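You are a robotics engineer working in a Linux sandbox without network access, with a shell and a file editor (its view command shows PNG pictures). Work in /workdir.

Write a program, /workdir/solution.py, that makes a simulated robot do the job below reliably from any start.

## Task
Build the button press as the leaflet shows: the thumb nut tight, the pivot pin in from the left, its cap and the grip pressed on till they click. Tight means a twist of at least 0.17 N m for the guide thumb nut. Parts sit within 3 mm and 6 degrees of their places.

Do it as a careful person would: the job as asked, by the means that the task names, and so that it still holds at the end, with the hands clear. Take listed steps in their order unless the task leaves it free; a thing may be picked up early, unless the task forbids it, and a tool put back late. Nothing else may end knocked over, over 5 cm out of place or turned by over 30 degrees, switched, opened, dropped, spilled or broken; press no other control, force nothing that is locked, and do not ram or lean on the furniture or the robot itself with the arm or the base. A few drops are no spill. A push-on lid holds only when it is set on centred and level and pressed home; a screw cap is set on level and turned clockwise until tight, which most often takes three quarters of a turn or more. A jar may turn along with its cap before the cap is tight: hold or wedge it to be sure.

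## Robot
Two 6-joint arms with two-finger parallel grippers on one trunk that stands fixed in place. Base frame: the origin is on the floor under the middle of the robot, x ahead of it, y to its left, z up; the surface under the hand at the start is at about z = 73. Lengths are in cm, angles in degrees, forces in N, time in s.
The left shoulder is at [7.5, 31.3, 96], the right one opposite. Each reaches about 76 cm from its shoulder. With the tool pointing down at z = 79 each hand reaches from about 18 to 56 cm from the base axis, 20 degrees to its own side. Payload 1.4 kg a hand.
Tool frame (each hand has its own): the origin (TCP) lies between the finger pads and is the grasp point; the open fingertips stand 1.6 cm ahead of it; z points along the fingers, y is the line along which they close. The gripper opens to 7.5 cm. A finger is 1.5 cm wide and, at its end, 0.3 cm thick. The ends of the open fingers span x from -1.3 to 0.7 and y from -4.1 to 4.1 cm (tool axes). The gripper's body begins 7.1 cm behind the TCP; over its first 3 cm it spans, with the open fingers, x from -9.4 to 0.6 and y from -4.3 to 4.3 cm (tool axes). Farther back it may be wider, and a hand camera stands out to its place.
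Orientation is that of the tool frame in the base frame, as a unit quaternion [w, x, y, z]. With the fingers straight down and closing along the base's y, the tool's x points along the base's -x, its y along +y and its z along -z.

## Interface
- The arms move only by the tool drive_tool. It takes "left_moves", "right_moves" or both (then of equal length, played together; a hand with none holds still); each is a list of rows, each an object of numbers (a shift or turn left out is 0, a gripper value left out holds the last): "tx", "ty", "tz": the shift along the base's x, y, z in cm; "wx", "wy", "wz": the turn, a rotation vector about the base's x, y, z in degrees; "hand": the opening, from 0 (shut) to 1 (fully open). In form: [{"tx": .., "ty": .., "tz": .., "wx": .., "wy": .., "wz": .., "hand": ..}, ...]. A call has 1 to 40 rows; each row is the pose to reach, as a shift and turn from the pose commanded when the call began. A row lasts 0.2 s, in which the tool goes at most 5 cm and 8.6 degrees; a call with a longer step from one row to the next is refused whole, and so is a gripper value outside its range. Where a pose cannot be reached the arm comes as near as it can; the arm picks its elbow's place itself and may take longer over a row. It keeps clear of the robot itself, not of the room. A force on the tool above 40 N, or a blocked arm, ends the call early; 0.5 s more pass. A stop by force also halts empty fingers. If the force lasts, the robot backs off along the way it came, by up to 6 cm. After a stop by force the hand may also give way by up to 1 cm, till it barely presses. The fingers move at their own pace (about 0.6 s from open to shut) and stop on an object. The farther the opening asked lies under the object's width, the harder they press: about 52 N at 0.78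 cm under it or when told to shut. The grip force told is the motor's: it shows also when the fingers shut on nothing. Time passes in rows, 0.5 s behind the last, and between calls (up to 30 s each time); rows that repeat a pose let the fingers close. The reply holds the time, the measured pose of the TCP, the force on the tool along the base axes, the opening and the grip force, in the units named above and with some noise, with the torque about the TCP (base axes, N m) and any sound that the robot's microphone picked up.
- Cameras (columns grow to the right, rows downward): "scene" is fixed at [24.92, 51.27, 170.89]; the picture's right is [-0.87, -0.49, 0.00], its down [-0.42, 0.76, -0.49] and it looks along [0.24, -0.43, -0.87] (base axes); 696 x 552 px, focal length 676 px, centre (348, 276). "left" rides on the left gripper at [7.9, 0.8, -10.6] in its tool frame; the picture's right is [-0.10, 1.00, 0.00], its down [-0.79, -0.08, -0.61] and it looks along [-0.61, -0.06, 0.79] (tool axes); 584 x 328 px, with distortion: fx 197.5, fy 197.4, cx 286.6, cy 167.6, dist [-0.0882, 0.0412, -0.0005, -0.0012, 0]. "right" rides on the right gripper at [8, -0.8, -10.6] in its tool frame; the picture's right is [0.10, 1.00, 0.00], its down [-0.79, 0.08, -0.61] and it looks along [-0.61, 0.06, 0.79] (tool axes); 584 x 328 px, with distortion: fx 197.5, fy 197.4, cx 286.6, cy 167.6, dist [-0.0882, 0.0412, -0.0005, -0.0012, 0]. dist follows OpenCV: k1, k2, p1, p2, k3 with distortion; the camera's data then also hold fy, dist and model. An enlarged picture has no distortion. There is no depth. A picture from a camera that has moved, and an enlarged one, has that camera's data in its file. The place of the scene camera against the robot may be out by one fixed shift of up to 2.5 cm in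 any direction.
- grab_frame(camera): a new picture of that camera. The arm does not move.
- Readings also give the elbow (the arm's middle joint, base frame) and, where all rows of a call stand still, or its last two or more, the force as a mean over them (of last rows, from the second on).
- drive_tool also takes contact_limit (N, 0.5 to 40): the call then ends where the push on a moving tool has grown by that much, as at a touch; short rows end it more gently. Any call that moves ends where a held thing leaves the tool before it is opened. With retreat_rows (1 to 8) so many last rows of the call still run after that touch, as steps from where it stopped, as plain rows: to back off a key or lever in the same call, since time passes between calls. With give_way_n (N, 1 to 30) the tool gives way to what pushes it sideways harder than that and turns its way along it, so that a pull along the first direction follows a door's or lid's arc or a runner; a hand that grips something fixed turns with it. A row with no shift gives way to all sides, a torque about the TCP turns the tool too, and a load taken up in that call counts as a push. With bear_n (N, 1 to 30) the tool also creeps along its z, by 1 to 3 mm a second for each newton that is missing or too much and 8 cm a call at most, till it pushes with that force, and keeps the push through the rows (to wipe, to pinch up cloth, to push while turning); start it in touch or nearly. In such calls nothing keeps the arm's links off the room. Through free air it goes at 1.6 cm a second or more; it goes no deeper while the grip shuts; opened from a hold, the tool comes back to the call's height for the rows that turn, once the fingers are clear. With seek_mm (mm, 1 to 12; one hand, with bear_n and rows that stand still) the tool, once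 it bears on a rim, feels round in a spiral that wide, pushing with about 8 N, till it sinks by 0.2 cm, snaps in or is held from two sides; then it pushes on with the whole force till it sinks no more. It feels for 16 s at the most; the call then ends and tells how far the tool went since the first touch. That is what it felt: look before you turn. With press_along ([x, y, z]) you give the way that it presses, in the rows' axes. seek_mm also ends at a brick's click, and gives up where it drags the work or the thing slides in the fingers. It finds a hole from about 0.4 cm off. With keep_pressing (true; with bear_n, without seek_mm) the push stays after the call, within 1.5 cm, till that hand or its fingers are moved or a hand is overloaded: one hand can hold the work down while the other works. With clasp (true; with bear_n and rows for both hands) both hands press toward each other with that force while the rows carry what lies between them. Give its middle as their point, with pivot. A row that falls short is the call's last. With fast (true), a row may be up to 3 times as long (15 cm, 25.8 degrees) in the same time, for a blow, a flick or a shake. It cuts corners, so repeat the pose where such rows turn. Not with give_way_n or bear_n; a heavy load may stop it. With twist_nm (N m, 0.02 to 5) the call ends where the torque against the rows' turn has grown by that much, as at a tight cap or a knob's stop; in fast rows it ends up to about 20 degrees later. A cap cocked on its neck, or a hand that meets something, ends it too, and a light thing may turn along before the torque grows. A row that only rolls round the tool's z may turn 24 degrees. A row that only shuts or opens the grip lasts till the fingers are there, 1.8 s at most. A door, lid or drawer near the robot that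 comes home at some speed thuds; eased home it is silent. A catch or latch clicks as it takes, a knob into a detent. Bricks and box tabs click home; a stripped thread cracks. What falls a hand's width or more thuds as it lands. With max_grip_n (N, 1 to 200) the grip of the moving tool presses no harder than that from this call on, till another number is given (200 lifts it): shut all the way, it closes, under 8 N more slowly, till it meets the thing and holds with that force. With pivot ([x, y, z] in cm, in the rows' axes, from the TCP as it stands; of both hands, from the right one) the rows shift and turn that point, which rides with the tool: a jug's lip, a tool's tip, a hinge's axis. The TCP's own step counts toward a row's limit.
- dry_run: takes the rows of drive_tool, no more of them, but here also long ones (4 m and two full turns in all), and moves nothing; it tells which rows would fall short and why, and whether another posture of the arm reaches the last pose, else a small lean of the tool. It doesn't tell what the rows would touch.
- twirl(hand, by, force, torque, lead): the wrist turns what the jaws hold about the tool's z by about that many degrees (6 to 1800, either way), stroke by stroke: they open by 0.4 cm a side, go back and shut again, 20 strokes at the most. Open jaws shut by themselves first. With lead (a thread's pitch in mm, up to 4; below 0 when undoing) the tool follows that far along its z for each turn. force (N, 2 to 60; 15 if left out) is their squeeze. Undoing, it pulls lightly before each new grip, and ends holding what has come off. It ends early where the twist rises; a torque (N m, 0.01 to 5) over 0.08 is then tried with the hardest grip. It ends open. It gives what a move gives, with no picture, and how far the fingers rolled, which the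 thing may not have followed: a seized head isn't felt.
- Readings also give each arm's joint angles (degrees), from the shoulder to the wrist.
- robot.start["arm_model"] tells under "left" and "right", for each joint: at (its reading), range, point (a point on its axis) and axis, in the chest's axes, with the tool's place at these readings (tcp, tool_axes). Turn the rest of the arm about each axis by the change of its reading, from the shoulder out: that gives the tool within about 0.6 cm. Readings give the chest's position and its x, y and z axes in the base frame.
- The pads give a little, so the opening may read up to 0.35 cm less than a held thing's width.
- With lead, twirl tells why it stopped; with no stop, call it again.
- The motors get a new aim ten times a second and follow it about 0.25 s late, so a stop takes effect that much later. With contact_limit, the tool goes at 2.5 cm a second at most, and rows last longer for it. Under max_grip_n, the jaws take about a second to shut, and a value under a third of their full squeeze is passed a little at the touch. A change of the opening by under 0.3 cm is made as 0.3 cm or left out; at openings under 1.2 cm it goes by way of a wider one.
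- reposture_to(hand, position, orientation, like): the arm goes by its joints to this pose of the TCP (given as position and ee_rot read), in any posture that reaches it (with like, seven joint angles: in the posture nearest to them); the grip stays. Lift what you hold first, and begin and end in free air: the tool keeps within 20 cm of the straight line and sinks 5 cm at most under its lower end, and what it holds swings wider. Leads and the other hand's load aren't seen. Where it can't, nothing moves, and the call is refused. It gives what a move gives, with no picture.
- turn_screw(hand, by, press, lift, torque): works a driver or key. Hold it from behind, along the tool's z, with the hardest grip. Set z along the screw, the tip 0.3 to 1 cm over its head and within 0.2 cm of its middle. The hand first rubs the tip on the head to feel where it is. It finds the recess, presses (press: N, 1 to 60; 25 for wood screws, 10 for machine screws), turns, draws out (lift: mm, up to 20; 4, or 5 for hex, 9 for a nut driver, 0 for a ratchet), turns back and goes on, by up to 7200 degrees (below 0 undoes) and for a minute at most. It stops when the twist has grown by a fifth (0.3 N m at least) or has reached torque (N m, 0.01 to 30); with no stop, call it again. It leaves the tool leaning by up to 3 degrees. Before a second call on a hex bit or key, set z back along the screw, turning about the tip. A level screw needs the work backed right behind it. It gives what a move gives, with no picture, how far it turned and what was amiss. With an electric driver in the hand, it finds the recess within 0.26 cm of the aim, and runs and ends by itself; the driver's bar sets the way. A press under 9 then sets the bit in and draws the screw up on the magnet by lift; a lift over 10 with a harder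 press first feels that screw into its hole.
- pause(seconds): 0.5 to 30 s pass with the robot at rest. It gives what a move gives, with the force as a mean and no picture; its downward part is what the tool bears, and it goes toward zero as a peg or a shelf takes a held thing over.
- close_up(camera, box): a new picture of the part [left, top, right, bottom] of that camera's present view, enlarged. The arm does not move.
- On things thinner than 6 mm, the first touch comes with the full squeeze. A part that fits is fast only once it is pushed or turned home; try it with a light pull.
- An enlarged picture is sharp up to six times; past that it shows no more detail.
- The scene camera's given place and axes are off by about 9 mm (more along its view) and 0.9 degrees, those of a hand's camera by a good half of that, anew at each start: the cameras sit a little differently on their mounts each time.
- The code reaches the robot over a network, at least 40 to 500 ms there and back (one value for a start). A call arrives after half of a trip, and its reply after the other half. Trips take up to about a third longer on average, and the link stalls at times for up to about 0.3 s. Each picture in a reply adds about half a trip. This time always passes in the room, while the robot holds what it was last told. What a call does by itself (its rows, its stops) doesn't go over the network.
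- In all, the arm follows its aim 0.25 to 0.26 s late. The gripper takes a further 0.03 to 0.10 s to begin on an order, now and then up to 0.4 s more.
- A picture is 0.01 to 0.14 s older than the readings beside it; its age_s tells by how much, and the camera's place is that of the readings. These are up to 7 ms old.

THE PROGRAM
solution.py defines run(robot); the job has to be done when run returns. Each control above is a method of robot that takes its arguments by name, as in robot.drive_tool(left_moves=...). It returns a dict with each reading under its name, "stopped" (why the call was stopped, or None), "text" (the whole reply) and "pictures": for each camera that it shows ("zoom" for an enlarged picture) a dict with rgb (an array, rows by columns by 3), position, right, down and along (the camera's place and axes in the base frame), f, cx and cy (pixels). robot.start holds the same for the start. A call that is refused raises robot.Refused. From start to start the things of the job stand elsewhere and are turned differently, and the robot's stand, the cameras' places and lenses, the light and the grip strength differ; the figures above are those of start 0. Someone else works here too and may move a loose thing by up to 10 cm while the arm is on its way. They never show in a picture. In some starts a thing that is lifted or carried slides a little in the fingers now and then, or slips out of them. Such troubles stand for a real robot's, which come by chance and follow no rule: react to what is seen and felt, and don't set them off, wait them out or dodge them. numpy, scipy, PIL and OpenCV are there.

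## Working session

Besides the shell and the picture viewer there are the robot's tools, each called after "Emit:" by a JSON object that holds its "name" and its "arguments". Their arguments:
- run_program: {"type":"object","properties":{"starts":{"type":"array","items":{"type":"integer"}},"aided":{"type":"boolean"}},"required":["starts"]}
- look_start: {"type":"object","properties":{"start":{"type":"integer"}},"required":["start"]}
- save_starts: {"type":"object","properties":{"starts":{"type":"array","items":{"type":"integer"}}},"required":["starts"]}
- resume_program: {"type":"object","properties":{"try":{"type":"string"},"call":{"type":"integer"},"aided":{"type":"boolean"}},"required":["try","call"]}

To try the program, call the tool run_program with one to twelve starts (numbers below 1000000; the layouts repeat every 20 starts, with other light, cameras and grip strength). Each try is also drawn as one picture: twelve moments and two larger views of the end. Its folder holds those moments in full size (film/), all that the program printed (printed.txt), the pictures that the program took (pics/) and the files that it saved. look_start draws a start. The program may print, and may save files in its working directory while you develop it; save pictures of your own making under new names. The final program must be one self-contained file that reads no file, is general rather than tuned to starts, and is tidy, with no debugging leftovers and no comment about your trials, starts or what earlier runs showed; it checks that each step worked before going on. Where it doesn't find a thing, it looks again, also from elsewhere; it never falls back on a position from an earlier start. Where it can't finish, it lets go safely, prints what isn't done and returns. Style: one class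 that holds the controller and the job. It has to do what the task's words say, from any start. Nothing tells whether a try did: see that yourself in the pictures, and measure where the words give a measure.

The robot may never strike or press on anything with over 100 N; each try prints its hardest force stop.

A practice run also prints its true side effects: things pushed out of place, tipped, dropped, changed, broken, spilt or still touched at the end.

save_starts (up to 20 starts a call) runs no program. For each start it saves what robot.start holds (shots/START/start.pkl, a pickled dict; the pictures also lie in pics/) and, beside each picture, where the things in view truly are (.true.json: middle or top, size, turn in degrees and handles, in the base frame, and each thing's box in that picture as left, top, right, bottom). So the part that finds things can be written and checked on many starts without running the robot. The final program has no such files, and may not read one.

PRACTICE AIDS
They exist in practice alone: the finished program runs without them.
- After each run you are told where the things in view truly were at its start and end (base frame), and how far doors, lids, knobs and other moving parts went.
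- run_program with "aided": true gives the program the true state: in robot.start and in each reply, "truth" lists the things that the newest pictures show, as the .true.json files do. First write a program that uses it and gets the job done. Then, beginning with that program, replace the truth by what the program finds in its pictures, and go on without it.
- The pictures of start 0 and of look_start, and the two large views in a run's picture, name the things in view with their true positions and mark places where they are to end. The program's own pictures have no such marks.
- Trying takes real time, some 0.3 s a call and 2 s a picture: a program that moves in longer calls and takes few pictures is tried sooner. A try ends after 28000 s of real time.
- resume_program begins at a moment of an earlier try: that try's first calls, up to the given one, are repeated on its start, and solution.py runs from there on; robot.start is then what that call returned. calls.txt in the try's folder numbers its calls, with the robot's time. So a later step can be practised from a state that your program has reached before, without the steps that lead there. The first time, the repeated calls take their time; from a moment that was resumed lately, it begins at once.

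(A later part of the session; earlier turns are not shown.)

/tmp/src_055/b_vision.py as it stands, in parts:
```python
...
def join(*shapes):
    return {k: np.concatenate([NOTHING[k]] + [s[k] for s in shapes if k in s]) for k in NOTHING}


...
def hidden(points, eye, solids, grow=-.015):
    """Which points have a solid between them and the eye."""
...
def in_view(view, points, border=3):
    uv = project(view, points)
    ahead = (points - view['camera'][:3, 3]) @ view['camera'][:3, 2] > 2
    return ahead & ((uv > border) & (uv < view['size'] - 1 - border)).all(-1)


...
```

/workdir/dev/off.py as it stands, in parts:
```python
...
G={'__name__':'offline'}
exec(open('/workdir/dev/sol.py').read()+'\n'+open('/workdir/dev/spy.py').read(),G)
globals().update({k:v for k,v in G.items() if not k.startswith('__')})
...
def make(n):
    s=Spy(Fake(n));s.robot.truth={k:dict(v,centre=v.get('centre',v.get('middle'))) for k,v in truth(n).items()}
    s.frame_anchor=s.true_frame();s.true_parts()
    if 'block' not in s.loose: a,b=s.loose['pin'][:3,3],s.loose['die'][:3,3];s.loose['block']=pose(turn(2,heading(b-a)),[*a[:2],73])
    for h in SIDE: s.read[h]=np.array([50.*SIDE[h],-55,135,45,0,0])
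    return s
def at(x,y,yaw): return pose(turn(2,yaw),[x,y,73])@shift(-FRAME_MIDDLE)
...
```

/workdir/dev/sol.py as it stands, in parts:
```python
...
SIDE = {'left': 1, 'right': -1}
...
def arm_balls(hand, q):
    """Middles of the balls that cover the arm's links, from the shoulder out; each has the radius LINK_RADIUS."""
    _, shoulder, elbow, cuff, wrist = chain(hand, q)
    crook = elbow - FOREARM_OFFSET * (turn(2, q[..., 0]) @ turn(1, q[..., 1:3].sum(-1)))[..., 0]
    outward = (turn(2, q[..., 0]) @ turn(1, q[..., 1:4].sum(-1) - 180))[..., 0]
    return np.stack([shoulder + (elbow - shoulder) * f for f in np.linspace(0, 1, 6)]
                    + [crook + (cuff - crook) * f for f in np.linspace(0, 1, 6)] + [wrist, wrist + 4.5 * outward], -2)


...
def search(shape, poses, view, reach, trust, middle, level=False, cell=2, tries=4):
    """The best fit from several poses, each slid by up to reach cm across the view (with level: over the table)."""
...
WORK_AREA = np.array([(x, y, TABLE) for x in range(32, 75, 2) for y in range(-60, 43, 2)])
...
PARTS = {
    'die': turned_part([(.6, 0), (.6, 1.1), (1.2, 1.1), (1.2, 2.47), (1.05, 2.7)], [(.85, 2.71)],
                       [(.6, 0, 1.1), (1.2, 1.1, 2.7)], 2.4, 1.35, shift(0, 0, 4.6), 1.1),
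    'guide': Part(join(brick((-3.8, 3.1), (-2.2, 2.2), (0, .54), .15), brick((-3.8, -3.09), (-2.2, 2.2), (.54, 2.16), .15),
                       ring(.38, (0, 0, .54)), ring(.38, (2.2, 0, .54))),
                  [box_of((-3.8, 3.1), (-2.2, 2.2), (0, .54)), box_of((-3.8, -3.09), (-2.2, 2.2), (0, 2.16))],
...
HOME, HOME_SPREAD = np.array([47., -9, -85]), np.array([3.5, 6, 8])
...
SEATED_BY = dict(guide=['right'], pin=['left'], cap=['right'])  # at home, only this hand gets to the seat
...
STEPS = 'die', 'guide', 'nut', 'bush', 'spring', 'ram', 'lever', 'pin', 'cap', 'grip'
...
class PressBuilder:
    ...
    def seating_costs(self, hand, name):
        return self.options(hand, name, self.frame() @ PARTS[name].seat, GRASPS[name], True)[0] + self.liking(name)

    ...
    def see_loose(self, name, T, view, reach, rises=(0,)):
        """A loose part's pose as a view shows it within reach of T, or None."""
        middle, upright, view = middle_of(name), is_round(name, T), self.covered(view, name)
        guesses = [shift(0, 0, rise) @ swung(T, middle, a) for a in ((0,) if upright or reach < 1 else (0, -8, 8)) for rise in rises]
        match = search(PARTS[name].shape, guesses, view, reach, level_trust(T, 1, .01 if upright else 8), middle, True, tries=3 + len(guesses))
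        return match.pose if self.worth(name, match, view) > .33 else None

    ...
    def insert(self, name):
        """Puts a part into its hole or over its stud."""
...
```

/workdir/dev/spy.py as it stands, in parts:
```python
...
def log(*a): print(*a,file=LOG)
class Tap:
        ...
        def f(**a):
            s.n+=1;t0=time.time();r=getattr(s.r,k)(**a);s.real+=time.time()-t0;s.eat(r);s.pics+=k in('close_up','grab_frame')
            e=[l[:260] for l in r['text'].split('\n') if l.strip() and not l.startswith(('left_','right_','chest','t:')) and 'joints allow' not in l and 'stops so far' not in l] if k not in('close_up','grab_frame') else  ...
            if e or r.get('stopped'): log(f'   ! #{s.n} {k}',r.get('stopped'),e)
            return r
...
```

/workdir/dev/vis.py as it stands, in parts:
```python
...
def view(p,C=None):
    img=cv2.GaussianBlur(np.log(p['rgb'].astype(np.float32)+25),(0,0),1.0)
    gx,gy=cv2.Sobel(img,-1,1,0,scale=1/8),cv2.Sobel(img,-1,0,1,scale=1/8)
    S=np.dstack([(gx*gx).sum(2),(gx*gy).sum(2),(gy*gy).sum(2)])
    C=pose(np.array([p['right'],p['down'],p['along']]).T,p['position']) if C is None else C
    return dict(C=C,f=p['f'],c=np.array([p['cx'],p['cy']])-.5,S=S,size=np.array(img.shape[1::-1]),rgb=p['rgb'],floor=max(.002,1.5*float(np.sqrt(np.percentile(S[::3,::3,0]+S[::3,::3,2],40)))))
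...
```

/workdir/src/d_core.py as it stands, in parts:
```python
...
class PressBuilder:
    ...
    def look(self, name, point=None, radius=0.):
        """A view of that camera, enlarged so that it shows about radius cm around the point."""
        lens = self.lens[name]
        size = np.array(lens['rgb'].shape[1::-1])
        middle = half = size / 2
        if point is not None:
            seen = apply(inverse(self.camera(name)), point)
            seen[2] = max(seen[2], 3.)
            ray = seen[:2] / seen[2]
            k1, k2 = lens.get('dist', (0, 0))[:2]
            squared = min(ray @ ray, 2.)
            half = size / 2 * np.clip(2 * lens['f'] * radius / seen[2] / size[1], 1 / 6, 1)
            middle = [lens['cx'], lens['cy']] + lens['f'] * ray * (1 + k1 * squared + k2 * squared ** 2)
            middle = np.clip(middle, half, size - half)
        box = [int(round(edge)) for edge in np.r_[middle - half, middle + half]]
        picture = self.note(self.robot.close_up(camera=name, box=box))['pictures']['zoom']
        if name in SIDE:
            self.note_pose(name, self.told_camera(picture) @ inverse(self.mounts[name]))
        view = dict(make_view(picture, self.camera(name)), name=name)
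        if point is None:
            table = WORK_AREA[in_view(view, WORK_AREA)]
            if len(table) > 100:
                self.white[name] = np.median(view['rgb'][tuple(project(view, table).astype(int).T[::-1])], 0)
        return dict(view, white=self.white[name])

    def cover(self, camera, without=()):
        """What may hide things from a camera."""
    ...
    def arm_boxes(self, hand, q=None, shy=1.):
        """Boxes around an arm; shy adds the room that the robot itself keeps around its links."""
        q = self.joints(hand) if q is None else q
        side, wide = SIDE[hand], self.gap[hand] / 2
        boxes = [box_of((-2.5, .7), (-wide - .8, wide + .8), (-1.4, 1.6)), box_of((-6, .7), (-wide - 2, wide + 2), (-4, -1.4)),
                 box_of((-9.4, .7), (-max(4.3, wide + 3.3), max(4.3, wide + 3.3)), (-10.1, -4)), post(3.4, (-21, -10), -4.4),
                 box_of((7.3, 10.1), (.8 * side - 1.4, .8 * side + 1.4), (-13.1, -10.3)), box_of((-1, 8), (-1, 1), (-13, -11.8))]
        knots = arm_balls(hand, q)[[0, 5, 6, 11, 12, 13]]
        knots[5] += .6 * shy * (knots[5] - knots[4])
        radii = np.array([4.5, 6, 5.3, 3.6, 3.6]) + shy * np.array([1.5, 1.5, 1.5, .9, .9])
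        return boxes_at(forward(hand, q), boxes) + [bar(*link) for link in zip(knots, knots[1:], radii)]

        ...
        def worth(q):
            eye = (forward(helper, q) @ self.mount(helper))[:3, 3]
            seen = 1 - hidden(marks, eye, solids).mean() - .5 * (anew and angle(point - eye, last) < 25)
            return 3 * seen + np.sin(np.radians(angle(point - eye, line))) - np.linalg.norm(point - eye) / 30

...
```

```bash
cd /workdir; cat dev/spy.py; cat dev/full.py; cat dev/ed.py
```

```text
import pickle,time,os,sys
np.set_printoptions(precision=2,suppress=True,linewidth=170)
GY=180
NAMES={'die':'lower die','guide':'edge guide','nut':'guide thumb nut','bush':'guide bush','spring':'return spring','ram':'press ram','lever':'press lever','pin':'pivot pin','cap':'pivot cap','grip':'lever grip','block':'die block'}
LOG=open('log.txt','a',buffering=1) if __name__!='offline' else sys.stdout
def log(*a): print(*a,file=LOG)
class Tap:
    def __init__(s,r): s.r=r;s.start=r.start;s.Refused=r.Refused;s.n=0;s.truth={};s.t=0;s.pics=0;s.real=0;s.eat(r.start)
    def eat(s,r):
        for t in r.get('truth',[]) or []: s.truth[t['name']]=t
        s.t=r.get('t',s.t)
    def __getattr__(s,k):
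        if k.startswith('__'): raise AttributeError(k)
        def f(**a):
            s.n+=1;t0=time.time();r=getattr(s.r,k)(**a);s.real+=time.time()-t0;s.eat(r);s.pics+=k in('close_up','grab_frame')
            e=[l[:260] for l in r['text'].split('\n') if l.strip() and not l.startswith(('left_','right_','chest','t:')) and 'joints allow' not in l and 'stops so far' not in l] if k not in('close_up','grab_frame') else []
            if e or r.get('stopped'): log(f'   ! #{s.n} {k}',r.get('stopped'),e)
            return r
        return f
_fit=fit;LAST={}
def fit(shape,T,v,trust,widths=(4,2,1)):
    m=_fit(shape,T,v,trust,widths)
    if 'id' in v:
        d=v['id']['fits'];k=len(shape['edges'])
        if k not in d or m.score>d[k][0]:
            e=outline(shape,m.pose,v);d[k]=(m.score,np.float32(project(v,apply(m.pose,e[:,:3]))),inverse(v['camera'])@m.pose)
    return m
class Spy(PressBuilder):
    def __init__(s,robot):
        s.shots=[];s.t0=time.time();super().__init__(Tap(robot))
    def say(s,*a): log(f'[#{s.robot.n} t={s.robot.t:.0f} real={time.time()-s.t0:.0f} cpu={time.process_time():.0f}]',*a)
    def look(s,name,point=None,radius=0.):
        v=super().look(name,point,radius);n=len(s.shots);os.makedirs('v',exist_ok=True)
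        cv2.imwrite(f'v/{n:03d}.png',v['rgb'][...,::-1])
        v['id']=dict(n=n,call=s.robot.n,name=name,f=v['f'],centre=v['centre'],camera=v['camera'],fits={},by=sys._getframe(1).f_code.co_name,gap=dict(s.gap),read=dict(s.read),mounts=s.mounts,frame=None if s.frame_anchor is None else s.frame(),truth=dict(s.robot.truth),held={h:(n,inverse(s.camera(h))@s.load(h)) for h,(n,_) in s.held.items()},seated=dict(s.seated))
        s.shots.append(v['id']);return v
    def see_frame(s,view,*r):
        a=inverse(view['camera'])@s.frame();ok=super().see_frame(view,*r);d=between(a@shift(0,2,15),inverse(view['camera'])@s.frame()@shift(0,2,15))
        log(f"   v{view['id']['n']} {view['name']} frame {'ok' if ok else 'FAILED'} {max([f[0] for f in view['id']['fits'].values()],default=0):.2f}",d);return ok
    def dump(s): pickle.dump(s.shots,open('shots.pkl','wb'))
    def checkpoint(s,tag):
        d={k:v for k,v in s.__dict__.items() if k not in('robot','shots','t0','homed')};d['_truth']=s.robot.truth;d['_n']=s.robot.n
        os.makedirs('cp',exist_ok=True);pickle.dump({k:(v if k!='fixtures' else [tuple(b) for b in v]) for k,v in d.items()},open(f'cp/{tag}.pkl','wb'));s.say('CHECKPOINT',tag,'call',s.robot.n)
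    def restore(s,path):
        d=pickle.load(open(path,'rb'));s.robot.truth=d.pop('_truth');s.robot.n=d.pop('_n');s.__dict__.update(d);s.last_seen=s.last_seen if isinstance(s.last_seen,dict) else {};s.fixtures=[Box(*b) for b in s.fixtures];s.troubles=0;s.failed={h:[] for h in SIDE}
        n=6*len(BLOCKS)-len(s.state);s.state=np.pad(s.state,(0,n));s.spread=np.pad(s.spread,(0,n))
    def true_frame(s):
        t=s.robot.truth['press frame'];return pose(turn(2,t['yaw']),[*t['centre'][:2],73])@shift(-FRAME_MIDDLE)
    def true_parts(s):
        for k,n in NAMES.items():
            t=s.robot.truth.get(n)
            if not t or k in s.seated or k in [n for n,_ in s.held.values()]: continue
            c=np.array(t['centre']);R=turn(2,t['yaw'])
            if k=='block': s.loose[k]=pose(turn(2,t['yaw']+(90 if t['size'][0]<t['size'][1] else 0)),[c[0],c[1],73])
            elif k=='guide': s.loose[k]=pose(R,[c[0],c[1],73])@shift(.35,0,0)
            elif k=='lever': s.loose[k]=pose(turn(2,t['yaw']),[c[0],c[1],73])@shift(0,7.6,0)
            elif k=='grip': s.loose[k]=shift(c[0],c[1],73)@pose(turn(2,t['yaw']+GY))@RESTS['grip'][0]
            else: s.loose[k]=shift(c-[0,0,PARTS[k].height/2])
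def resumed(robot,path):
    st=robot.start;d=pickle.load(open(path,'rb'));st['pictures']=d['lens'];s=Spy(robot);s.restore(path);return s
def best(view): return max([f[0] for f in view['id']['fits'].values()],default=0)
def _wrap(name,fn):
    base=getattr(PressBuilder,name,None)
    if base: setattr(Spy,name,lambda s,*a,**k: fn(s,lambda:base(s,*a,**k),*a,**k))
def _loose(s,f,name,a,view,*r):
    T=f();log(f"   v{view['id']['n']} {name} loose {best(view):.2f}",None if T is None else T[:3,3]-a[:3,3]);return T
def _dumping(tag):
    def g(s,f,*a,**k):
        try: return f()
        except Trouble as e:
            if __name__!='offline': s.args=[[tuple(b) for b in x] if isinstance(x,list) and x and isinstance(x[0],Box) else x for x in a];s.checkpoint(f'fail_{tag}_{s.robot.n}')
            raise
    return g
_wrap('travel',_dumping('travel'))
def _held(s,f,hand,camera=None):
    a=s.load(hand);ok=f();b=s.load(hand);v=s.shots[-1];R=s.frame()[:3,:3].T
    log(f"   v{v['n']} {v['name']} held {ok} {best(dict(id=v)):.2f}",R@(b[:3,3]-a[:3,3]),R@rotvec(b[:3,:3]@a[:3,:3].T));return ok
def _focus(s,f,camera,*a):
    ok=f();v=s.shots[-1];log(f"   v{v['n']} {camera} focus {s.focus} {ok} {best(dict(id=v)):.2f}",s.state[BLOCKS['focus']]);return ok
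_wrap('see_focus',_focus)
def _settle(s,f,hand,T,*a,**k):
    n=s.robot.n;e=f();(s.robot.n-n>2) and log(f'   settle in {s.robot.n-n}');return e
def _stroke(s,f,hand,seat,keys):
    b=s.off_seat(hand,seat);e=f();log(f'   #{s.robot.n} {sys._getframe(2).f_code.co_name}',b[:3],'->',e,'lag',*s.lag[hand][:,:4].round(1));return e
def _plan(s,f,name,*a):
    L=_dumping('plan')(s,f,name,*a);c,h,g,k,p=L;s.say('plan',name,h,round(angle(g[:3,2],-Z)),'w',width_of(name,g),'skew',k,'cost',round(c,1),None if p is None else (p[:2,3],p[2,:3].round(1)));return L
def _take(s,f,hand,name,grasp,*a):
    ok=f();s.say('take',hand,name,ok,'gap',s.gap[hand],s.joints(hand).round());return ok
for n,fn in dict(see_loose=_loose,see_held=_held,settle=_settle,stroke=_stroke,plan=_plan,take=_take).items(): _wrap(n,fn)
def rel(s,name):
    t=s.robot.truth[NAMES[name]];return apply(inverse(s.true_frame()),t['centre']),t.get('tilt'),t['yaw']
def tf(s):
    t=s.robot.truth.get('press frame');return t and (t['centre'][:2],t['yaw'],t.get('tilt'))
def _step(s,f):
    name=s.to_do()[0];s.say('STEP',name)
    try: f()
    except Trouble as e: s.say('TROUBLE',name,e);raise
    s.say('DONE',name,s.robot.truth and rel(s,name));s.checkpoint(name+'2'*('grip' in s.fast and name=='die'))
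def _haul(s,f,way):
    s.say('haul from',stance_of(s.frame()),tf(s),'to',way[-1],len(way));f();s.say('hauled',stance_of(s.frame()),tf(s))
def _hg(s,f,way):
    h,g,c=f();s.say('  grasp',h,g[:3,3],'tilt',angle(g[:3,2],-Z).round(),'spin',heading(g[:3,1]).round(),c,'to',way[c-1],'effort',s.haul_loads(h,frame_at(way[:c],73.),g)[1].max().round(2));return h,g,c
def _survey(s,f):
    n=len(s.shots);m=s.missing();f();e={}
    if s.robot.truth:
        L=s.loose;s.loose={};s.true_parts();T,s.loose=s.loose,L
        e={k:round(float(d),1) for k in L if k in T and (d:=np.linalg.norm(apply(L[k],middle_of(k))-apply(T[k],middle_of(k))))>1.5}
    s.say('survey',len(s.shots)-n,'pics; sought',m,'errors',e,'frame',stance_of(s.frame()),tf(s))
def _mark(tag):
    def g(s,f,*a,**k): r=f();s.checkpoint(tag);return r
    return g
def _tell(tag):
    def g(s,f,*a,**k):
        try: r=f()
        except Trouble as e: s.say(tag,'TROUBLE',e);raise
        s.say(tag,[x for x in a if isinstance(x,(str,Exception))],r if not isinstance(r,tuple) else r[0]);return r
    return g
for n,fn in dict(do_step=_step,haul=_haul,haul_grasp=_hg,survey=_survey,get_ready=_mark('ready'),bring_home=_mark('home'),
  **{k:_tell(k) for k in 'see_seated tighten_nut snap_cap snap_grip press recover forget find_frame inspect_loose set_down lay_down tumble refute enter lower retake leave'.split()}).items(): _wrap(n,fn)
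_push=PressBuilder.push
def push(s,hand,T,*a,**k):
    ok=_push(s,hand,T,*a,**k)
    if sys._getframe(1).f_code.co_name=='drag': log('   drag',ok,'off',between(T if T.ndim==2 else T[-1],s.tool(hand)).round(1),'lead',s.lead(hand).round(1),'F',a[1][-1].round(),a[2][-1].round(1),'gap',s.gap[hand])
    return ok
Spy.push=push
_drive=PressBuilder.drive
def drive(s,aims,gaps=None,**o):
    ok=_drive(s,aims,gaps,**o);by=sys._getframe(1).f_code.co_name
    if by=='press': log('   press',ok,*[f"{k[0]} at {apply(inverse(s.frame()),s.tool(k)[:3,3])} q {s.joints(k).round()} maxlead {np.abs(joints_for(k,aims[k])[0]-s.read[k]).max(0).round(1)}" for k in SIDE])
    return ok
Spy.drive=drive
def guarded(s,f):
    import traceback
    try: f()
    except Exception: log(traceback.format_exc());print('CRASH',traceback.format_exc()[-300:])
    finally: s.say('END');s.dump()
PATIENCE=7
_recover=Spy.recover
def recover(s,t):
    s.troubles=getattr(s,'troubles',0)+1
    if s.troubles>PATIENCE: raise RuntimeError('too many troubles')
    return _recover(s,t)
Spy.recover=recover
_ready,_home=Spy.get_ready,Spy.bring_home
Spy.get_ready=lambda s: None if s.loose else _ready(s)
def _home2(s):
    if s.seated and not getattr(s,'homed',False): s.homed=True;return
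    s.homed=True;return _home(s)
Spy.bring_home=_home2
_wrap('centre_lever',_tell('centre_lever'));_wrap('take_bearings',_tell('take_bearings'))

_wrap('shove',_tell('shove'))
_shoving=PressBuilder.shoving
def shoving(s,hand,name,way):
    w,h,tools=r=_shoving(s,hand,name,way)
    if np.isfinite(w): log('   shoving',h,round(heading(way)),round(w,1),apply(tools,FINGERTIP)[1:].round(1).tolist())
    return r
Spy.shoving=shoving
def run(robot):
    cv2.setNumThreads(1);s=Spy(robot);guarded(s,s.build)
import re,glob
def sub(old,new,count=1):
    hits=[f for f in sorted(glob.glob('/workdir/src/*.py')) if old in open(f).read()]
    assert len(hits)>=1,('not found',old[:80])
    n=sum(open(f).read().count(old) for f in hits)
    assert count is None or n==count,('count',n,old[:80])
    for f in hits:
        t=open(f).read();open(f,'w').write(t.replace(old,new))
def method(name,new):
    """replace a method (or remove it if new is empty)"""
    for f in sorted(glob.glob('/workdir/src/*.py')):
        t=open(f).read();m=re.search(r'^(    @staticmethod\n)?    def '+name+r'\(.*?(?=^    (?:def |@|# -----)|^def |^class |\Z)',t,re.S|re.M)
        if m:
            tail=m.group(0)[len(m.group(0).rstrip('\n')):]
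            open(f,'w').write(t[:m.start()]+(new.strip('\n')+tail if new else '')+t[m.end():]);return
    raise AssertionError(name)
def after(name,new):
    for f in sorted(glob.glob('/workdir/src/*.py')):
        t=open(f).read();m=re.search(r'^    def '+name+r'\(.*?(?=^    (?:def |@|# -----)|^def |^class |\Z)',t,re.S|re.M)
        if m:
            body=m.group(0).rstrip('\n');tail=m.group(0)[len(body):]
            open(f,'w').write(t[:m.start()]+body+'\n\n'+new.strip('\n')+tail+t[m.end():]);return
    raise AssertionError(name)
```

```bash
cd /workdir; export OMP_NUM_THREADS=1 OPENBLAS_NUM_THREADS=1; python build.py dev/full.py; cat > dev/t_seat.py <<'E'
from off import *
s=make(0);s.loose={}
rng=np.random.default_rng(0)
for st in [HOME]+[HOME+HOME_SPREAD*np.array(k) for k in product((-1,1),repeat=3)]:
    s.frame_anchor=at(*st);s.seated={};row=[]
    for n in STEPS:
        c={h:s.seating_costs(h,n) for h in SEATED_BY.get(n,SIDE)}
        row.append(n+' '+'/'.join(f'{v.min():.1f}({np.isfinite(v).sum()})' for v in c.values()));s.seated[n]=PARTS[n].seat
    print(st,' '.join(row))
E
cd dev; python t_seat.py; cd ..; python - <<'E'
import sys
sys.path.insert(0,'/workdir/dev'); from ed import *
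sub("[wrist, wrist + 4.5 * outward]","[wrist, wrist + 5.8 * outward]")
sub("knots[5] += .6 * shy * (knots[5] - knots[4])","knots[5] += (.45 * shy - .2) * (knots[5] - knots[4])")
sub("""            table = WORK_AREA[in_view(view, WORK_AREA)]
""","""            table = WORK_AREA[in_view(view, WORK_AREA)]
            table = table[~hidden(table, view['camera'][:3, 3], self.cover(name)['solids'], 1.)]
""")
sub("return match.pose if self.worth(name, match, view) > .33 else None","return match.pose if match.score > .7 or self.worth(name, match, view) > .33 else None")
E
python build.py dev/full.py; cd dev; echo; python t_seat.py; grep -n "def hidden" -A22 ../src/b_vision.py
```

```text
[ 47.  -9. -85.] die 1.8(4)/1.4(5) guide 0.1(14) nut 1.5(13)/0.0(29) bush 0.2(20)/0.1(28) spring 0.2(27)/0.0(33) ram 0.3(18)/0.0(28) lever 0.7(12)/0.0(16) pin 0.2(27) cap 0.2(27) grip 0.0(43)/0.0(20)
[ 43.5 -15.  -93. ] die 1.9(4)/1.4(5) guide 0.1(14) nut 1.7(3)/0.0(29) bush 0.3(19)/0.1(27) spring 0.2(25)/0.1(33) ram 0.4(14)/0.0(29) lever 0.7(11)/0.1(18) pin 0.2(28) cap 0.2(27) grip 0.0(43)/0.0(26)
[ 43.5 -15.  -77. ] die 1.6(5)/1.4(5) guide 0.1(12) nut 2.4(3)/0.0(30) bush 0.4(14)/0.1(25) spring 0.2(20)/0.0(31) ram 0.4(13)/0.0(30) lever 1.8(7)/0.0(17) pin 0.1(23) cap 0.3(21) grip 0.0(38)/0.0(16)
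[ 43.5  -3.  -93. ] die 1.6(5)/1.7(5) guide 1.5(5) nut 0.7(25)/0.0(28) bush 0.1(26)/0.1(27) spring 0.1(31)/0.1(31) ram 0.1(25)/0.1(25) lever 0.1(15)/0.1(16) pin 0.2(27) cap 0.2(30) grip 0.0(34)/0.0(37)
[ 43.5  -3.  -77. ] die 1.6(5)/1.4(5) guide 0.1(14) nut 1.0(21)/0.0(29) bush 0.2(26)/0.1(28) spring 0.1(29)/0.0(33) ram 0.2(26)/0.0(27) lever 0.4(24)/0.0(16) pin 0.2(25) cap 0.2(27) grip 0.0(37)/0.0(20)
[ 50.5 -15.  -93. ] die 2.9(1)/1.4(5) guide 0.1(14) nut 1.4(4)/0.0(29) bush 0.4(11)/0.1(28) spring 0.3(14)/0.0(32) ram 0.5(11)/0.1(27) lever 0.8(10)/0.1(16) pin 0.2(28) cap 0.2(27) grip 0.0(43)/0.0(22)
[ 50.5 -15.  -77. ] die 2.9(2)/1.4(5) guide 0.1(12) nut 2.2(3)/0.0(30) bush 0.5(11)/0.1(25) spring 0.3(14)/0.0(29) ram 0.5(11)/0.0(27) lever 1.5(5)/0.0(16) pin 0.1(25) cap 0.4(21) grip 0.0(42)/0.0(16)
[ 50.5  -3.  -93. ] die 1.5(5)/1.8(5) guide 1.5(7) nut 1.3(20)/0.0(28) bush 0.1(22)/0.1(24) spring 0.1(28)/0.1(30) ram 0.3(23)/0.3(23) lever 0.3(14)/0.3(14) pin 0.2(27) cap 0.2(30) grip 0.0(39)/0.0(40)
[ 50.5  -3.  -77. ] die 1.8(5)/1.4(5) guide 0.1(14) nut 1.6(16)/0.0(29) bush 0.2(22)/0.1(26) spring 0.1(28)/0.0(29) ram 0.3(19)/0.2(24) lever 0.7(12)/0.1(15) pin 0.2(27) cap 0.2(27) grip 0.0(42)/0.0(27)

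[ 47.  -9. -85.] die 1.8(4)/1.4(5) guide 0.1(14) nut 1.5(13)/0.0(29) bush 0.2(20)/0.1(28) spring 0.2(27)/0.0(33) ram 0.3(18)/0.0(28) lever 0.7(12)/0.0(16) pin 0.2(27) cap 0.2(27) grip 0.0(43)/0.0(20)
[ 43.5 -15.  -93. ] die 1.9(4)/1.4(5) guide 0.1(14) nut 1.7(3)/0.0(29) bush 0.3(19)/0.1(27) spring 0.2(25)/0.1(33) ram 0.4(14)/0.0(29) lever 0.7(11)/0.1(18) pin 0.2(28) cap 0.2(27) grip 0.0(43)/0.0(26)
[ 43.5 -15.  -77. ] die 1.6(5)/1.4(5) guide 0.1(12) nut 2.4(3)/0.0(30) bush 0.4(14)/0.1(25) spring 0.2(20)/0.0(31) ram 0.4(13)/0.0(30) lever 1.8(7)/0.0(17) pin 0.1(23) cap 0.3(21) grip 0.0(38)/0.0(16)
[ 43.5  -3.  -93. ] die 1.6(5)/1.7(5) guide 1.5(5) nut 0.7(25)/0.0(28) bush 0.1(26)/0.1(27) spring 0.1(31)/0.1(31) ram 0.1(25)/0.1(25) lever 0.1(15)/0.1(16) pin 0.2(27) cap 0.2(30) grip 0.0(34)/0.0(37)
[ 43.5  -3.  -77. ] die 1.6(5)/1.4(5) guide 0.1(14) nut 1.0(21)/0.0(29) bush 0.2(26)/0.1(28) spring 0.1(29)/0.0(33) ram 0.2(26)/0.0(27) lever 0.4(24)/0.0(16) pin 0.2(25) cap 0.2(27) grip 0.0(37)/0.0(20)
[ 50.5 -15.  -93. ] die 2.9(1)/1.4(5) guide 0.1(14) nut 1.4(4)/0.0(29) bush 0.4(11)/0.1(28) spring 0.3(14)/0.0(32) ram 0.5(11)/0.1(27) lever 0.8(10)/0.1(16) pin 0.2(28) cap 0.2(27) grip 0.0(43)/0.0(22)
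[ 50.5 -15.  -77. ] die 2.9(2)/1.4(5) guide 0.1(12) nut 2.2(3)/0.0(30) bush 0.5(11)/0.1(25) spring 0.3(14)/0.0(29) ram 0.5(11)/0.0(27) lever 1.5(5)/0.0(16) pin 0.1(25) cap 0.4(21) grip 0.0(42)/0.0(16)
[ 50.5  -3.  -93. ] die 1.5(5)/1.8(5) guide 1.5(7) nut 1.3(20)/0.0(28) bush 0.1(22)/0.1(24) spring 0.1(28)/0.1(30) ram 0.3(23)/0.3(23) lever 0.3(14)/0.3(14) pin 0.2(27) cap 0.2(30) grip 0.0(39)/0.0(40)
[ 50.5  -3.  -77. ] die 1.8(5)/1.4(5) guide 0.1(14) nut 1.6(16)/0.0(29) bush 0.2(22)/0.1(26) spring 0.1(28)/0.0(29) ram 0.3(19)/0.2(24) lever 0.7(12)/0.1(15) pin 0.2(27) cap 0.2(27) grip 0.0(42)/0.0(27)
103:def hidden(points, eye, solids, grow=-.015):
104-    """Which points have a solid between them and the eye."""
105-    if not len(solids) or not len(points):
106-        return np.zeros(len(points), bool)
107-    normals, points = np.float32(solids[..., :3].reshape(-1, 3).T), np.float32(points)
108-    room = np.float32(solids[..., 3].ravel() + grow) - points @ normals
109-    rate = (np.float32(eye) - points) @ normals
110-    t = (room / np.where(np.abs(rate) < 1e-9, np.float32(1e-9), rate)).reshape(len(points), len(solids), -1)
111-    entering = rate.reshape(t.shape) <= -1e-9
112-    return (np.where(entering, t, 0).max(2) < np.where(entering, 1, t).min(2)).any(1)
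113-
114-
115-def contour(shape, eye):
116-    """Edge points of a shape, with its outlines as the eye sees them."""
117-    rims = shape['rims']
118-    rims = rims[(rims[:, 2:] * (eye - rims[:, :1])).sum(2).prod(1) < 0]
119-    middle, tangent, radius = np.split(shape['tubes'], [3, 6], 1)
120-    across = radius * unit(np.cross(tangent, eye - middle))
121-    edges = [shape['edges'], rims[:, :2].reshape(-1, 6), np.c_[middle + across, tangent], np.c_[middle - across, tangent]]
122-    for cone in shape['cones']:
123-        foot, axis, (r0, r1, height) = cone[:3], cone[3:6], cone[6:]
124-        rise = (eye - foot) @ axis
125-        side = eye - foot - axis * rise
```

```bash
cd /workdir; for d in runs/048_* runs/052_* runs/055_*; do echo "== $d"; grep -h "focus lever\|DONE lever\|STEP pin\|TROUBLE pin\|DONE pin\|TROUBLE lever" $d/log.txt | awk '/DONE pin/{print; exit} {print}' | sed 's/real=[0-9]* cpu=[0-9]*//; s/array//' | cut -c1-130 | tail -9; done 2>/dev/null | head -220
```

```text
== runs/048_start103
   v335 right focus lever True 0.78 [0.06 0.1  0.09 0.26 0.17 0.12]
[#675 t=1096 ] DONE lever (([ 0.13, -1.87, 22.7 ]), 90, -87.0)
[#682 t=1108 ] STEP pin
[#726 t=1168 ] DONE pin (([-0.19,  5.45, 22.7 ]), 90, 4.0)
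== runs/048_start110
   v654 right focus lever True 0.75 [-0.05 -0.06 -0.    0.44  0.32  0.59]
[#1396 t=1872 ] DONE lever (([-0.05, -2.18, 22.7 ]), 90, -83.0)
[#1402 t=1878 ] STEP pin
[#1441 t=1926 ] DONE pin (([-0.11,  5.49, 22.7 ]), 90, 7.0)
== runs/048_start112
   v338 right focus lever True 0.80 [ 0.05 -0.01 -0.02  0.52  0.14 -0.1 ]
[#775 t=1197 ] DONE lever (([ 0.06, -2.09, 22.7 ]), 90, -83.0)
[#780 t=1203 ] STEP pin
[#827 t=1257 ] DONE pin (([-0.2,  5.6, 22.7]), 90, -173.0)
== runs/048_start121
   v315 right focus lever True 0.77 [-0.04 -0.09 -0.09  0.33 -0.04  0.32]
[#689 t=1171 ] DONE lever (([-0.05, -2.21, 22.7 ]), 90, -77.0)
[#694 t=1177 ] STEP pin
[#757 t=1257 ] DONE pin (([-0.14,  5.4 , 22.7 ]), 90, 13.0)
== runs/048_start124
   v328 right focus lever True 0.77 [-0.04 -0.04 -0.06  0.46  0.18 -0.07]
[#798 t=1304 ] DONE lever (([-0.11, -2.11, 22.7 ]), 90, -85.0)
[#805 t=1316 ] STEP pin
[#852 t=1382 ] DONE pin (([-0.05,  5.51, 22.7 ]), 90, 5.0)
== runs/048_start126
   v437 right focus lever True 0.71 [-0.04 -0.02  0.    0.28 -0.25  0.42]
[#936 t=1523 ] DONE lever (([-0.07, -2.09, 22.7 ]), 90, -88.0)
[#944 t=1537 ] STEP pin
[#983 t=1590 ] DONE pin (([-0.11,  5.52, 22.7 ]), 90, 3.0)
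== runs/048_start128
   v385 left focus lever True 0.72 [ 0.01 -0.06  0.02  0.59 -0.25  0.48]
[#792 t=1495 ] DONE lever (([ 0.04, -2.12, 22.7 ]), 90, -89.0)
[#797 t=1503 ] STEP pin
[#845 t=1580 ] DONE pin (([-0.03,  5.48, 22.7 ]), 90, 1.0)
== runs/048_start133
   v560 right focus lever True 0.68 [-0.03 -0.03  0.01  0.43 -0.02  0.13]
[#1177 t=1621 ] DONE lever (([-0.08, -1.96, 22.7 ]), 90, -87.0)
[#1184 t=1626 ] STEP pin
[#1228 t=1679 ] DONE pin (([-0.08,  5.55, 22.7 ]), 90, 3.0)
== runs/048_start134
   v772 right focus lever True 0.72 [ 0.03 -0.07 -0.1   0.7  -0.05  0.07]
[#1400 t=1897 ] DONE lever (([ 0.04, -2.12, 22.7 ]), 90, -89.0)
[#1406 t=1909 ] STEP pin
[#1460 t=1980 ] DONE pin (([-0.03,  5.48, 22.7 ]), 90, 1.0)
== runs/048_start138
   v307 right focus lever True 0.72 [-0.04 -0.01  0.02  0.27  0.24  0.39]
[#711 t=1168 ] DONE lever (([ 0.06, -1.96, 22.7 ]), 90, -81.0)
[#717 t=1174 ] STEP pin
[#761 t=1236 ] DONE pin (([-0.07,  5.55, 22.7 ]), 90, 9.0)
== runs/048_start139
   v420 right focus lever True 0.68 [-0.02  0.02  0.12  0.48  0.07  0.06]
[#915 t=1417 ] DONE lever (([-0.11, -1.99, 22.7 ]), 90, -84.0)
[#923 t=1430 ] STEP pin
[#970 t=1497 ] DONE pin (([-0.04,  5.44, 22.7 ]), 90, 7.0)
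== runs/048_start87
   v339 right focus lever True 0.78 [-0.08 -0.08 -0.02 -0.02  0.42  0.1 ]
[#720 t=1284 ] DONE lever (([ 0.03, -2.09, 22.7 ]), 90, -88.0)
[#728 t=1297 ] STEP pin
[#772 t=1368 ] DONE pin (([-0.01,  5.41, 22.7 ]), 90, 2.0)
== runs/052_start110
   v370 right focus lever True 0.71 [ 0.06 -0.09 -0.09  0.57  0.18  0.4 ]
[#818 t=1346 ] DONE lever (([ 0.12, -2.29, 22.7 ]), 90, -82.0)
[#824 t=1351 ] STEP pin
[#873 t=1421 ] DONE pin (([-0.09,  5.52, 22.7 ]), 90, 8.0)
== runs/052_start124
   v369 right focus lever True 0.77 [-0.06 -0.12 -0.14  0.13 -0.15  0.23]
[#800 t=1404 ] DONE lever (([-0.09, -2.36, 22.7 ]), 90, -82.0)
[#806 t=1410 ] STEP pin
[#862 t=1483 ] DONE pin (([-0.11,  5.42, 22.7 ]), 90, 8.0)
== runs/052_start126
   v358 right focus lever True 0.74 [-0.05 -0.03 -0.    0.22  0.15  0.2 ]
[#745 t=1292 ] DONE lever (([-0.07, -2.09, 22.7 ]), 90, -88.0)
[#753 t=1304 ] STEP pin
[#799 t=1368 ] DONE pin (([-0.11,  5.52, 22.7 ]), 90, 2.0)
== runs/052_start142
   v334 right focus lever True 0.66 [-0.06 -0.02  0.02 -0.09  0.03  0.46]
[#686 t=1181 ] DONE lever (([-0.16, -2.02, 22.7 ]), 90, -90.0)
[#692 t=1186 ] STEP pin
[#738 t=1244 ] DONE pin (([-0.13,  5.48, 22.7 ]), 90, 1.0)
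== runs/052_start143
   v291 right focus lever True 0.78 [-0.07 -0.    0.02  0.36  0.06  0.02]
[#624 t=1148 ] DONE lever (([-0.08, -1.96, 22.7 ]), 90, -87.0)
[#632 t=1159 ] STEP pin
[#639 t=1176 ] TROUBLE pin the pin slipped out of the left hand
[#649 t=1181 ] STEP pin
   v310 right focus lever True 0.65 [-0.08  0.    0.03  0.38  0.44 -0.17]
[#696 t=1253 ] DONE pin (([-0.08,  5.55, 22.7 ]), 90, 3.0)
== runs/052_start145
   v1248 right focus lever True 0.78 [ 0.02 -0.02 -0.02  0.31  0.15 -0.23]
[#1863 t=3075 ] DONE lever (([50.44, -2.6 ,  1.  ]), 90, -45.0)
[#1892 t=3130 ] STEP pin
[#1937 t=3190 ] DONE pin (([-0.13,  5.48, 22.7 ]), 90, 1.0)
== runs/052_start147
   v350 right focus lever True 0.62 [-0.06 -0.04  0.12  0.64  0.07  0.29]
[#776 t=1187 ] DONE lever (([-0.08, -2.06, 22.7 ]), 90, -87.0)
[#781 t=1192 ] STEP pin
[#822 t=1246 ] DONE pin (([-0.29,  5.46, 22.7 ]), 90, 3.0)
== runs/052_start149
   v356 right focus lever True 0.80 [ 0.05  0.01  0.06  0.23 -0.1  -0.09]
[#747 t=1310 ] DONE lever (([ 0.13, -1.9 , 22.7 ]), 90, -88.0)
[#754 t=1315 ] STEP pin
[#797 t=1382 ] DONE pin (([-0.11,  5.52, 22.7 ]), 90, 3.0)
== runs/052_start151
== runs/052_start154
   v485 right focus lever True 0.65 [-0.02 -0.09 -0.05  0.5   0.63  0.27]
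[#884 t=1605 ] DONE lever (([ 0.02, -2.19, 22.7 ]), 90, -88.0)
[#891 t=1611 ] STEP pin
[#940 t=1693 ] DONE pin (([-0.11,  5.52, 22.7 ]), 90, 1.0)
== runs/052_start157
   v281 right focus lever True 0.77 [ 0.03  0.14  0.15  0.41  0.23 -0.23]
[#589 t=1014 ] DONE lever (([-0.06, -1.79, 22.7 ]), 90, -88.0)
[#597 t=1026 ] STEP pin
[#633 t=1087 ] TROUBLE pin the pin sticks
[#677 t=1146 ] STEP pin
   v334 right focus lever True 0.79 [ 0.09  0.18  0.06  0.37  0.36 -0.23]
[#741 t=1238 ] DONE pin (([-0.1 ,  5.62, 22.7 ]), 90, 3.0)
== runs/052_start159
   v375 right focus lever True 0.69 [-0.02  0.06  0.12  0.08  0.23 -0.05]
[#804 t=1326 ] DONE lever (([-0.07, -1.76, 22.7 ]), 90, -87.0)
[#811 t=1331 ] STEP pin
[#851 t=1395 ] TROUBLE pin the pin sticks
[#894 t=1451 ] STEP pin
   v428 left focus lever True 0.81 [-0.01  0.28  0.06  0.16  0.21 -0.69]
   v430 left focus lever True 0.79 [-0.01  0.28  0.07  0.12  0.04 -0.56]
[#900 t=1460 ] DONE pin (([-50.71,   4.4 ,   0.8 ]), 97, -56.0)
== runs/055_start145
   v389 right focus lever True 0.77 [ 0.1   0.01  0.03  0.21 -0.07  0.11]
[#836 t=1494 ] DONE lever (([ 0.17, -1.88, 22.7 ]), 90, -81.0)
[#843 t=1501 ] STEP pin
[#886 t=1577 ] DONE pin (([-0.08,  5.45, 22.7 ]), 90, 10.0)
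== runs/055_start160
   v713 right focus lever True 0.78 [ 0.05  0.09 -0.02  0.6   0.27 -0.81]
[#1566 t=2676 ] DONE lever (([-0.08, -2.06, 22.7 ]), 90, -88.0)
[#1572 t=2682 ] STEP pin
[#1618 t=2766 ] DONE pin (([-0.09,  5.45, 22.7 ]), 90, -177.0)
== runs/055_start161
   v384 right focus lever True 0.61 [-0.04 -0.02  0.07  0.18  0.3   0.32]
[#872 t=1452 ] DONE lever (([ 0.05, -1.83, 22.7 ]), 90, -77.0)
[#877 t=1457 ] STEP pin
[#930 t=1540 ] TROUBLE pin the pin sticks
[#1142 t=1775 ] STEP pin
   v596 left focus lever True 0.59 [-0.05  0.07  0.12  0.49  0.06  0.4 ]
[#1279 t=1962 ] DONE pin (([-0.14,  5.47, 22.7 ]), 90, -168.0)
== runs/055_start163
   v314 right focus lever True 0.64 [-0.03  0.05  0.17  0.19 -0.18  0.23]
[#648 t=1141 ] DONE lever (([-0.07, -1.76, 22.7 ]), 90, -87.0)
[#655 t=1146 ] STEP pin
[#684 t=1207 ] TROUBLE pin the pin sticks
[#728 t=1276 ] STEP pin
   v363 right focus lever True 0.65 [ 0.06  0.27 -0.03  0.56  0.25 -0.42]
   v365 right focus lever True 0.75 [ 0.08  0.26 -0.01  0.58  0.29 -0.31]
[#735 t=1290 ] DONE pin (([-48.22,   8.07,   0.8 ]), 97, -129.0)
== runs/055_start164
   v560 right focus lever True 0.75 [ 0.   -0.05 -0.06  0.58 -0.15 -0.23]
[#1103 t=2021 ] DONE lever (([-0.03, -2.2 , 22.7 ]), 90, -84.0)
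[#1110 t=2027 ] STEP pin
[#1186 t=2141 ] TROUBLE pin the pin sticks
[#1210 t=2193 ] STEP pin
   v605 left focus lever True 0.76 [ 0.09 -0.11 -0.03  1.01  0.15 -0.26]
[#1417 t=2469 ] DONE pin (([-0.45,  5.55, 22.7 ]), 90, 6.0)
== runs/055_start166
   v356 right focus lever True 0.72 [ 0.07 -0.02 -0.02  0.16  0.09  0.19]
[#740 t=1273 ] DONE lever (([ 0.04, -2.12, 22.7 ]), 90, -89.0)
[#746 t=1279 ] STEP pin
[#756 t=1296 ] TROUBLE pin the pin slipped out of the left hand
[#766 t=1301 ] STEP pin
   v374 right focus lever True 0.79 [ 0.05 -0.06  0.05  0.69  0.21 -0.06]
[#822 t=1391 ] DONE pin (([-0.23,  5.48, 22.7 ]), 90, 1.0)
== runs/055_start168
== runs/055_start171
   v465 right focus lever True 0.74 [ 0.03  0.02  0.05  0.48  0.04 -0.01]
[#1063 t=1638 ] DONE lever (([ 0.01, -1.94, 22.7 ]), 90, -86.0)
[#1069 t=1644 ] STEP pin
[#1118 t=1720 ] DONE pin (([-0.17,  5.49, 22.7 ]), 90, -176.0)
== runs/055_start172
   v366 right focus lever True 0.72 [-0.05  0.    0.05  0.14  0.14  0.08]
[#829 t=1374 ] DONE lever (([-0.1 , -1.89, 22.7 ]), 90, -84.0)
[#834 t=1379 ] STEP pin
[#880 t=1455 ] DONE pin (([-0.13,  5.45, 22.7 ]), 90, -176.0)
== runs/055_start173
[#921 t=1712 ] DONE lever (([ 0.02, -1.84, 22.7 ]), 90, -86.0)
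[#927 t=1718 ] STEP pin
[#975 t=1808 ] TROUBLE pin the pin sticks
[#1019 t=1886 ] STEP pin
   v470 right focus lever True 0.74 [ 0.08  0.02  0.16  0.21 -0.15 -0.29]
[#1100 t=2031 ] TROUBLE pin the pin sticks
[#1114 t=2058 ] STEP pin
   v505 right focus lever True 0.74 [ 0.14  0.06  0.07  0.11  0.11 -0.08]
[#1176 t=2162 ] DONE pin (([-0.17,  5.49, 22.7 ]), 90, -175.0)
== runs/055_start175
   v319 right focus lever True 0.79 [-0.06 -0.03 -0.01  0.49 -0.32  0.09]
[#703 t=1289 ] DONE lever (([-0.08, -2.06, 22.7 ]), 90, -87.0)
[#709 t=1295 ] STEP pin
[#752 t=1372 ] DONE pin (([-0.08,  5.55, 22.7 ]), 90, 4.0)
== runs/055_start176
   v355 right focus lever True 0.64 [ 0.04 -0.08 -0.08  0.77 -0.    0.24]
[#732 t=1281 ] DONE lever (([ 0.02, -2.39, 22.7 ]), 90, -88.0)
[#737 t=1286 ] STEP pin
[#809 t=1387 ] TROUBLE pin the pin sticks
[#831 t=1433 ] STEP pin
   v399 right focus lever True 0.69 [ 0.07 -0.16 -0.14  1.1  -0.06 -0.23]
[#907 t=1543 ] DONE pin (([-0.21,  5.52, 22.7 ]), 90, 3.0)
```

```bash
cd /workdir; cat > /tmp/lv.py <<'E'
import glob,re
for d in sorted(glob.glob('runs/05[25]_*')+glob.glob('runs/048_*')):
    L=open(d+'/log.txt').read().split('\n')
    for i,l in enumerate(L):
        if 'DONE lever' in l:
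            j=max(k for k in range(i) if 'put_lever' in L[k] and '->' in L[k])
            a=re.search(r'put_lever \[(.*?)\] -> \[(.*?)\]',L[j]);f=lambda t:[float(x) for x in t.split()]
            held=[re.search(r'v\d+ (\w+) held (\w+) \S+ \[(.*?)\]',x) for x in L[j:i] if ' held ' in x]
            t=re.search(r'array\(\[(.*?)\]',l).group(1).split(',')
            print(d[5:],'before',f(a.group(1))[1],'after',f(a.group(2))[1:3],'looks',[(h.group(1)[0],f(h.group(3))[1]) for h in held],'true',round(float(t[1])+1.97,2));break
E
python /tmp/lv.py
```

```text
048_start103 before -0.05 after [0.16, -0.06] looks [('r', -0.0), ('l', 0.0)] true 0.1
048_start110 before 0.02 after [0.06, -0.01] looks [('r', 0.01), ('l', -0.0)] true -0.21
048_start112 before 0.06 after [0.03, -0.07] looks [('r', 0.01), ('l', 0.01)] true -0.12
048_start121 before 0.24 after [0.07, 0.01] looks [('r', -0.0), ('l', -0.01)] true -0.24
048_start124 before -0.0 after [0.04, 0.04] looks [('r', -0.0), ('l', 0.01)] true -0.14
048_start126 before 0.0 after [0.04, -0.01] looks [('r', -0.0), ('l', -0.01)] true -0.12
048_start128 before -0.01 after [0.02, -0.05] looks [('r', -0.0), ('l', -0.0)] true -0.15
048_start133 before 0.01 after [0.02, -0.08] looks [('r', 0.0), ('l', -0.01)] true 0.01
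048_start134 before -0.03 after [0.14, 0.12] looks [('r', 0.0), ('l', -0.01)] true -0.15
048_start138 before 0.01 after [0.09, -0.03] looks [('r', 0.02), ('l', 0.0)] true 0.01
048_start139 before -0.02 after [0.1, -0.03] looks [('r', 0.0), ('l', -0.01)] true -0.02
048_start87 before 0.0 after [0.03, -0.21] looks [('r', 0.0), ('l', -0.05)] true -0.12
052_start110 before -0.01 after [0.17, 0.43] looks [('r', -0.01), ('l', 0.01)] true -0.32
052_start124 before -0.04 after [-0.16, -0.07] looks [('r', 0.0), ('l', -0.02)] true -0.39
052_start126 before 0.02 after [-0.0, 0.07] looks [('r', 0.0), ('l', 0.0)] true -0.12
052_start142 before -0.09 after [0.12, 0.09] looks [('r', -0.0), ('l', 0.0)] true -0.05
052_start143 before -0.08 after [0.16, 0.2] looks [('r', -0.0), ('l', -0.03)] true 0.01
052_start145 before -0.0 after [0.06, -0.01] looks [('r', 0.0), ('l', -0.03)] true -0.63
052_start147 before 0.05 after [0.03, -0.04] looks [('r', -0.01), ('l', -0.01)] true -0.09
052_start149 before 0.03 after [-0.01, -0.04] looks [('r', 0.01), ('l', 0.01)] true 0.07
052_start154 before 0.02 after [0.05, -0.12] looks [('r', -0.02), ('l', 0.0)] true -0.22
052_start157 before 0.0 after [0.27, 0.01] looks [('r', 0.0), ('l', -0.01)] true 0.18
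052_start159 before 0.21 after [0.27, 0.02] looks [('r', -0.0), ('l', -0.03)] true 0.21
055_start145 before 0.13 after [0.15, 0.02] looks [('r', 0.0), ('l', -0.01)] true 0.09
055_start160 before -0.01 after [0.12, -0.01] looks [('r', -0.01), ('l', -0.01)] true -0.09
055_start161 before 0.13 after [0.2, 0.02] looks [('r', 0.01), ('l', -0.02)] true 0.14
055_start163 before 0.0 after [0.28, 0.05] looks [('r', 0.0), ('l', -0.06)] true 0.21
055_start164 before -0.06 after [0.02, -0.19] looks [('r', 0.0), ('l', -0.03)] true -0.23
055_start166 before -0.03 after [-0.01, -0.01] looks [('r', 0.0), ('l', -0.01)] true -0.15
055_start171 before -0.03 after [0.14, 0.03] looks [('r', -0.0), ('l', -0.02)] true 0.03
055_start172 before 0.02 after [0.17, 0.02] looks [('r', 0.01), ('l', -0.04)] true 0.08
055_start173 before 0.02 after [0.2, 0.02] looks [('r', -0.0), ('l', 0.01)] true 0.13
055_start175 before 0.31 after [-0.04, -0.06] looks [('r', -0.0), ('l', -0.02)] true -0.09
055_start176 before 0.08 after [0.02, 0.41] looks [('r', 0.0), ('l', -0.06)] true -0.42
```

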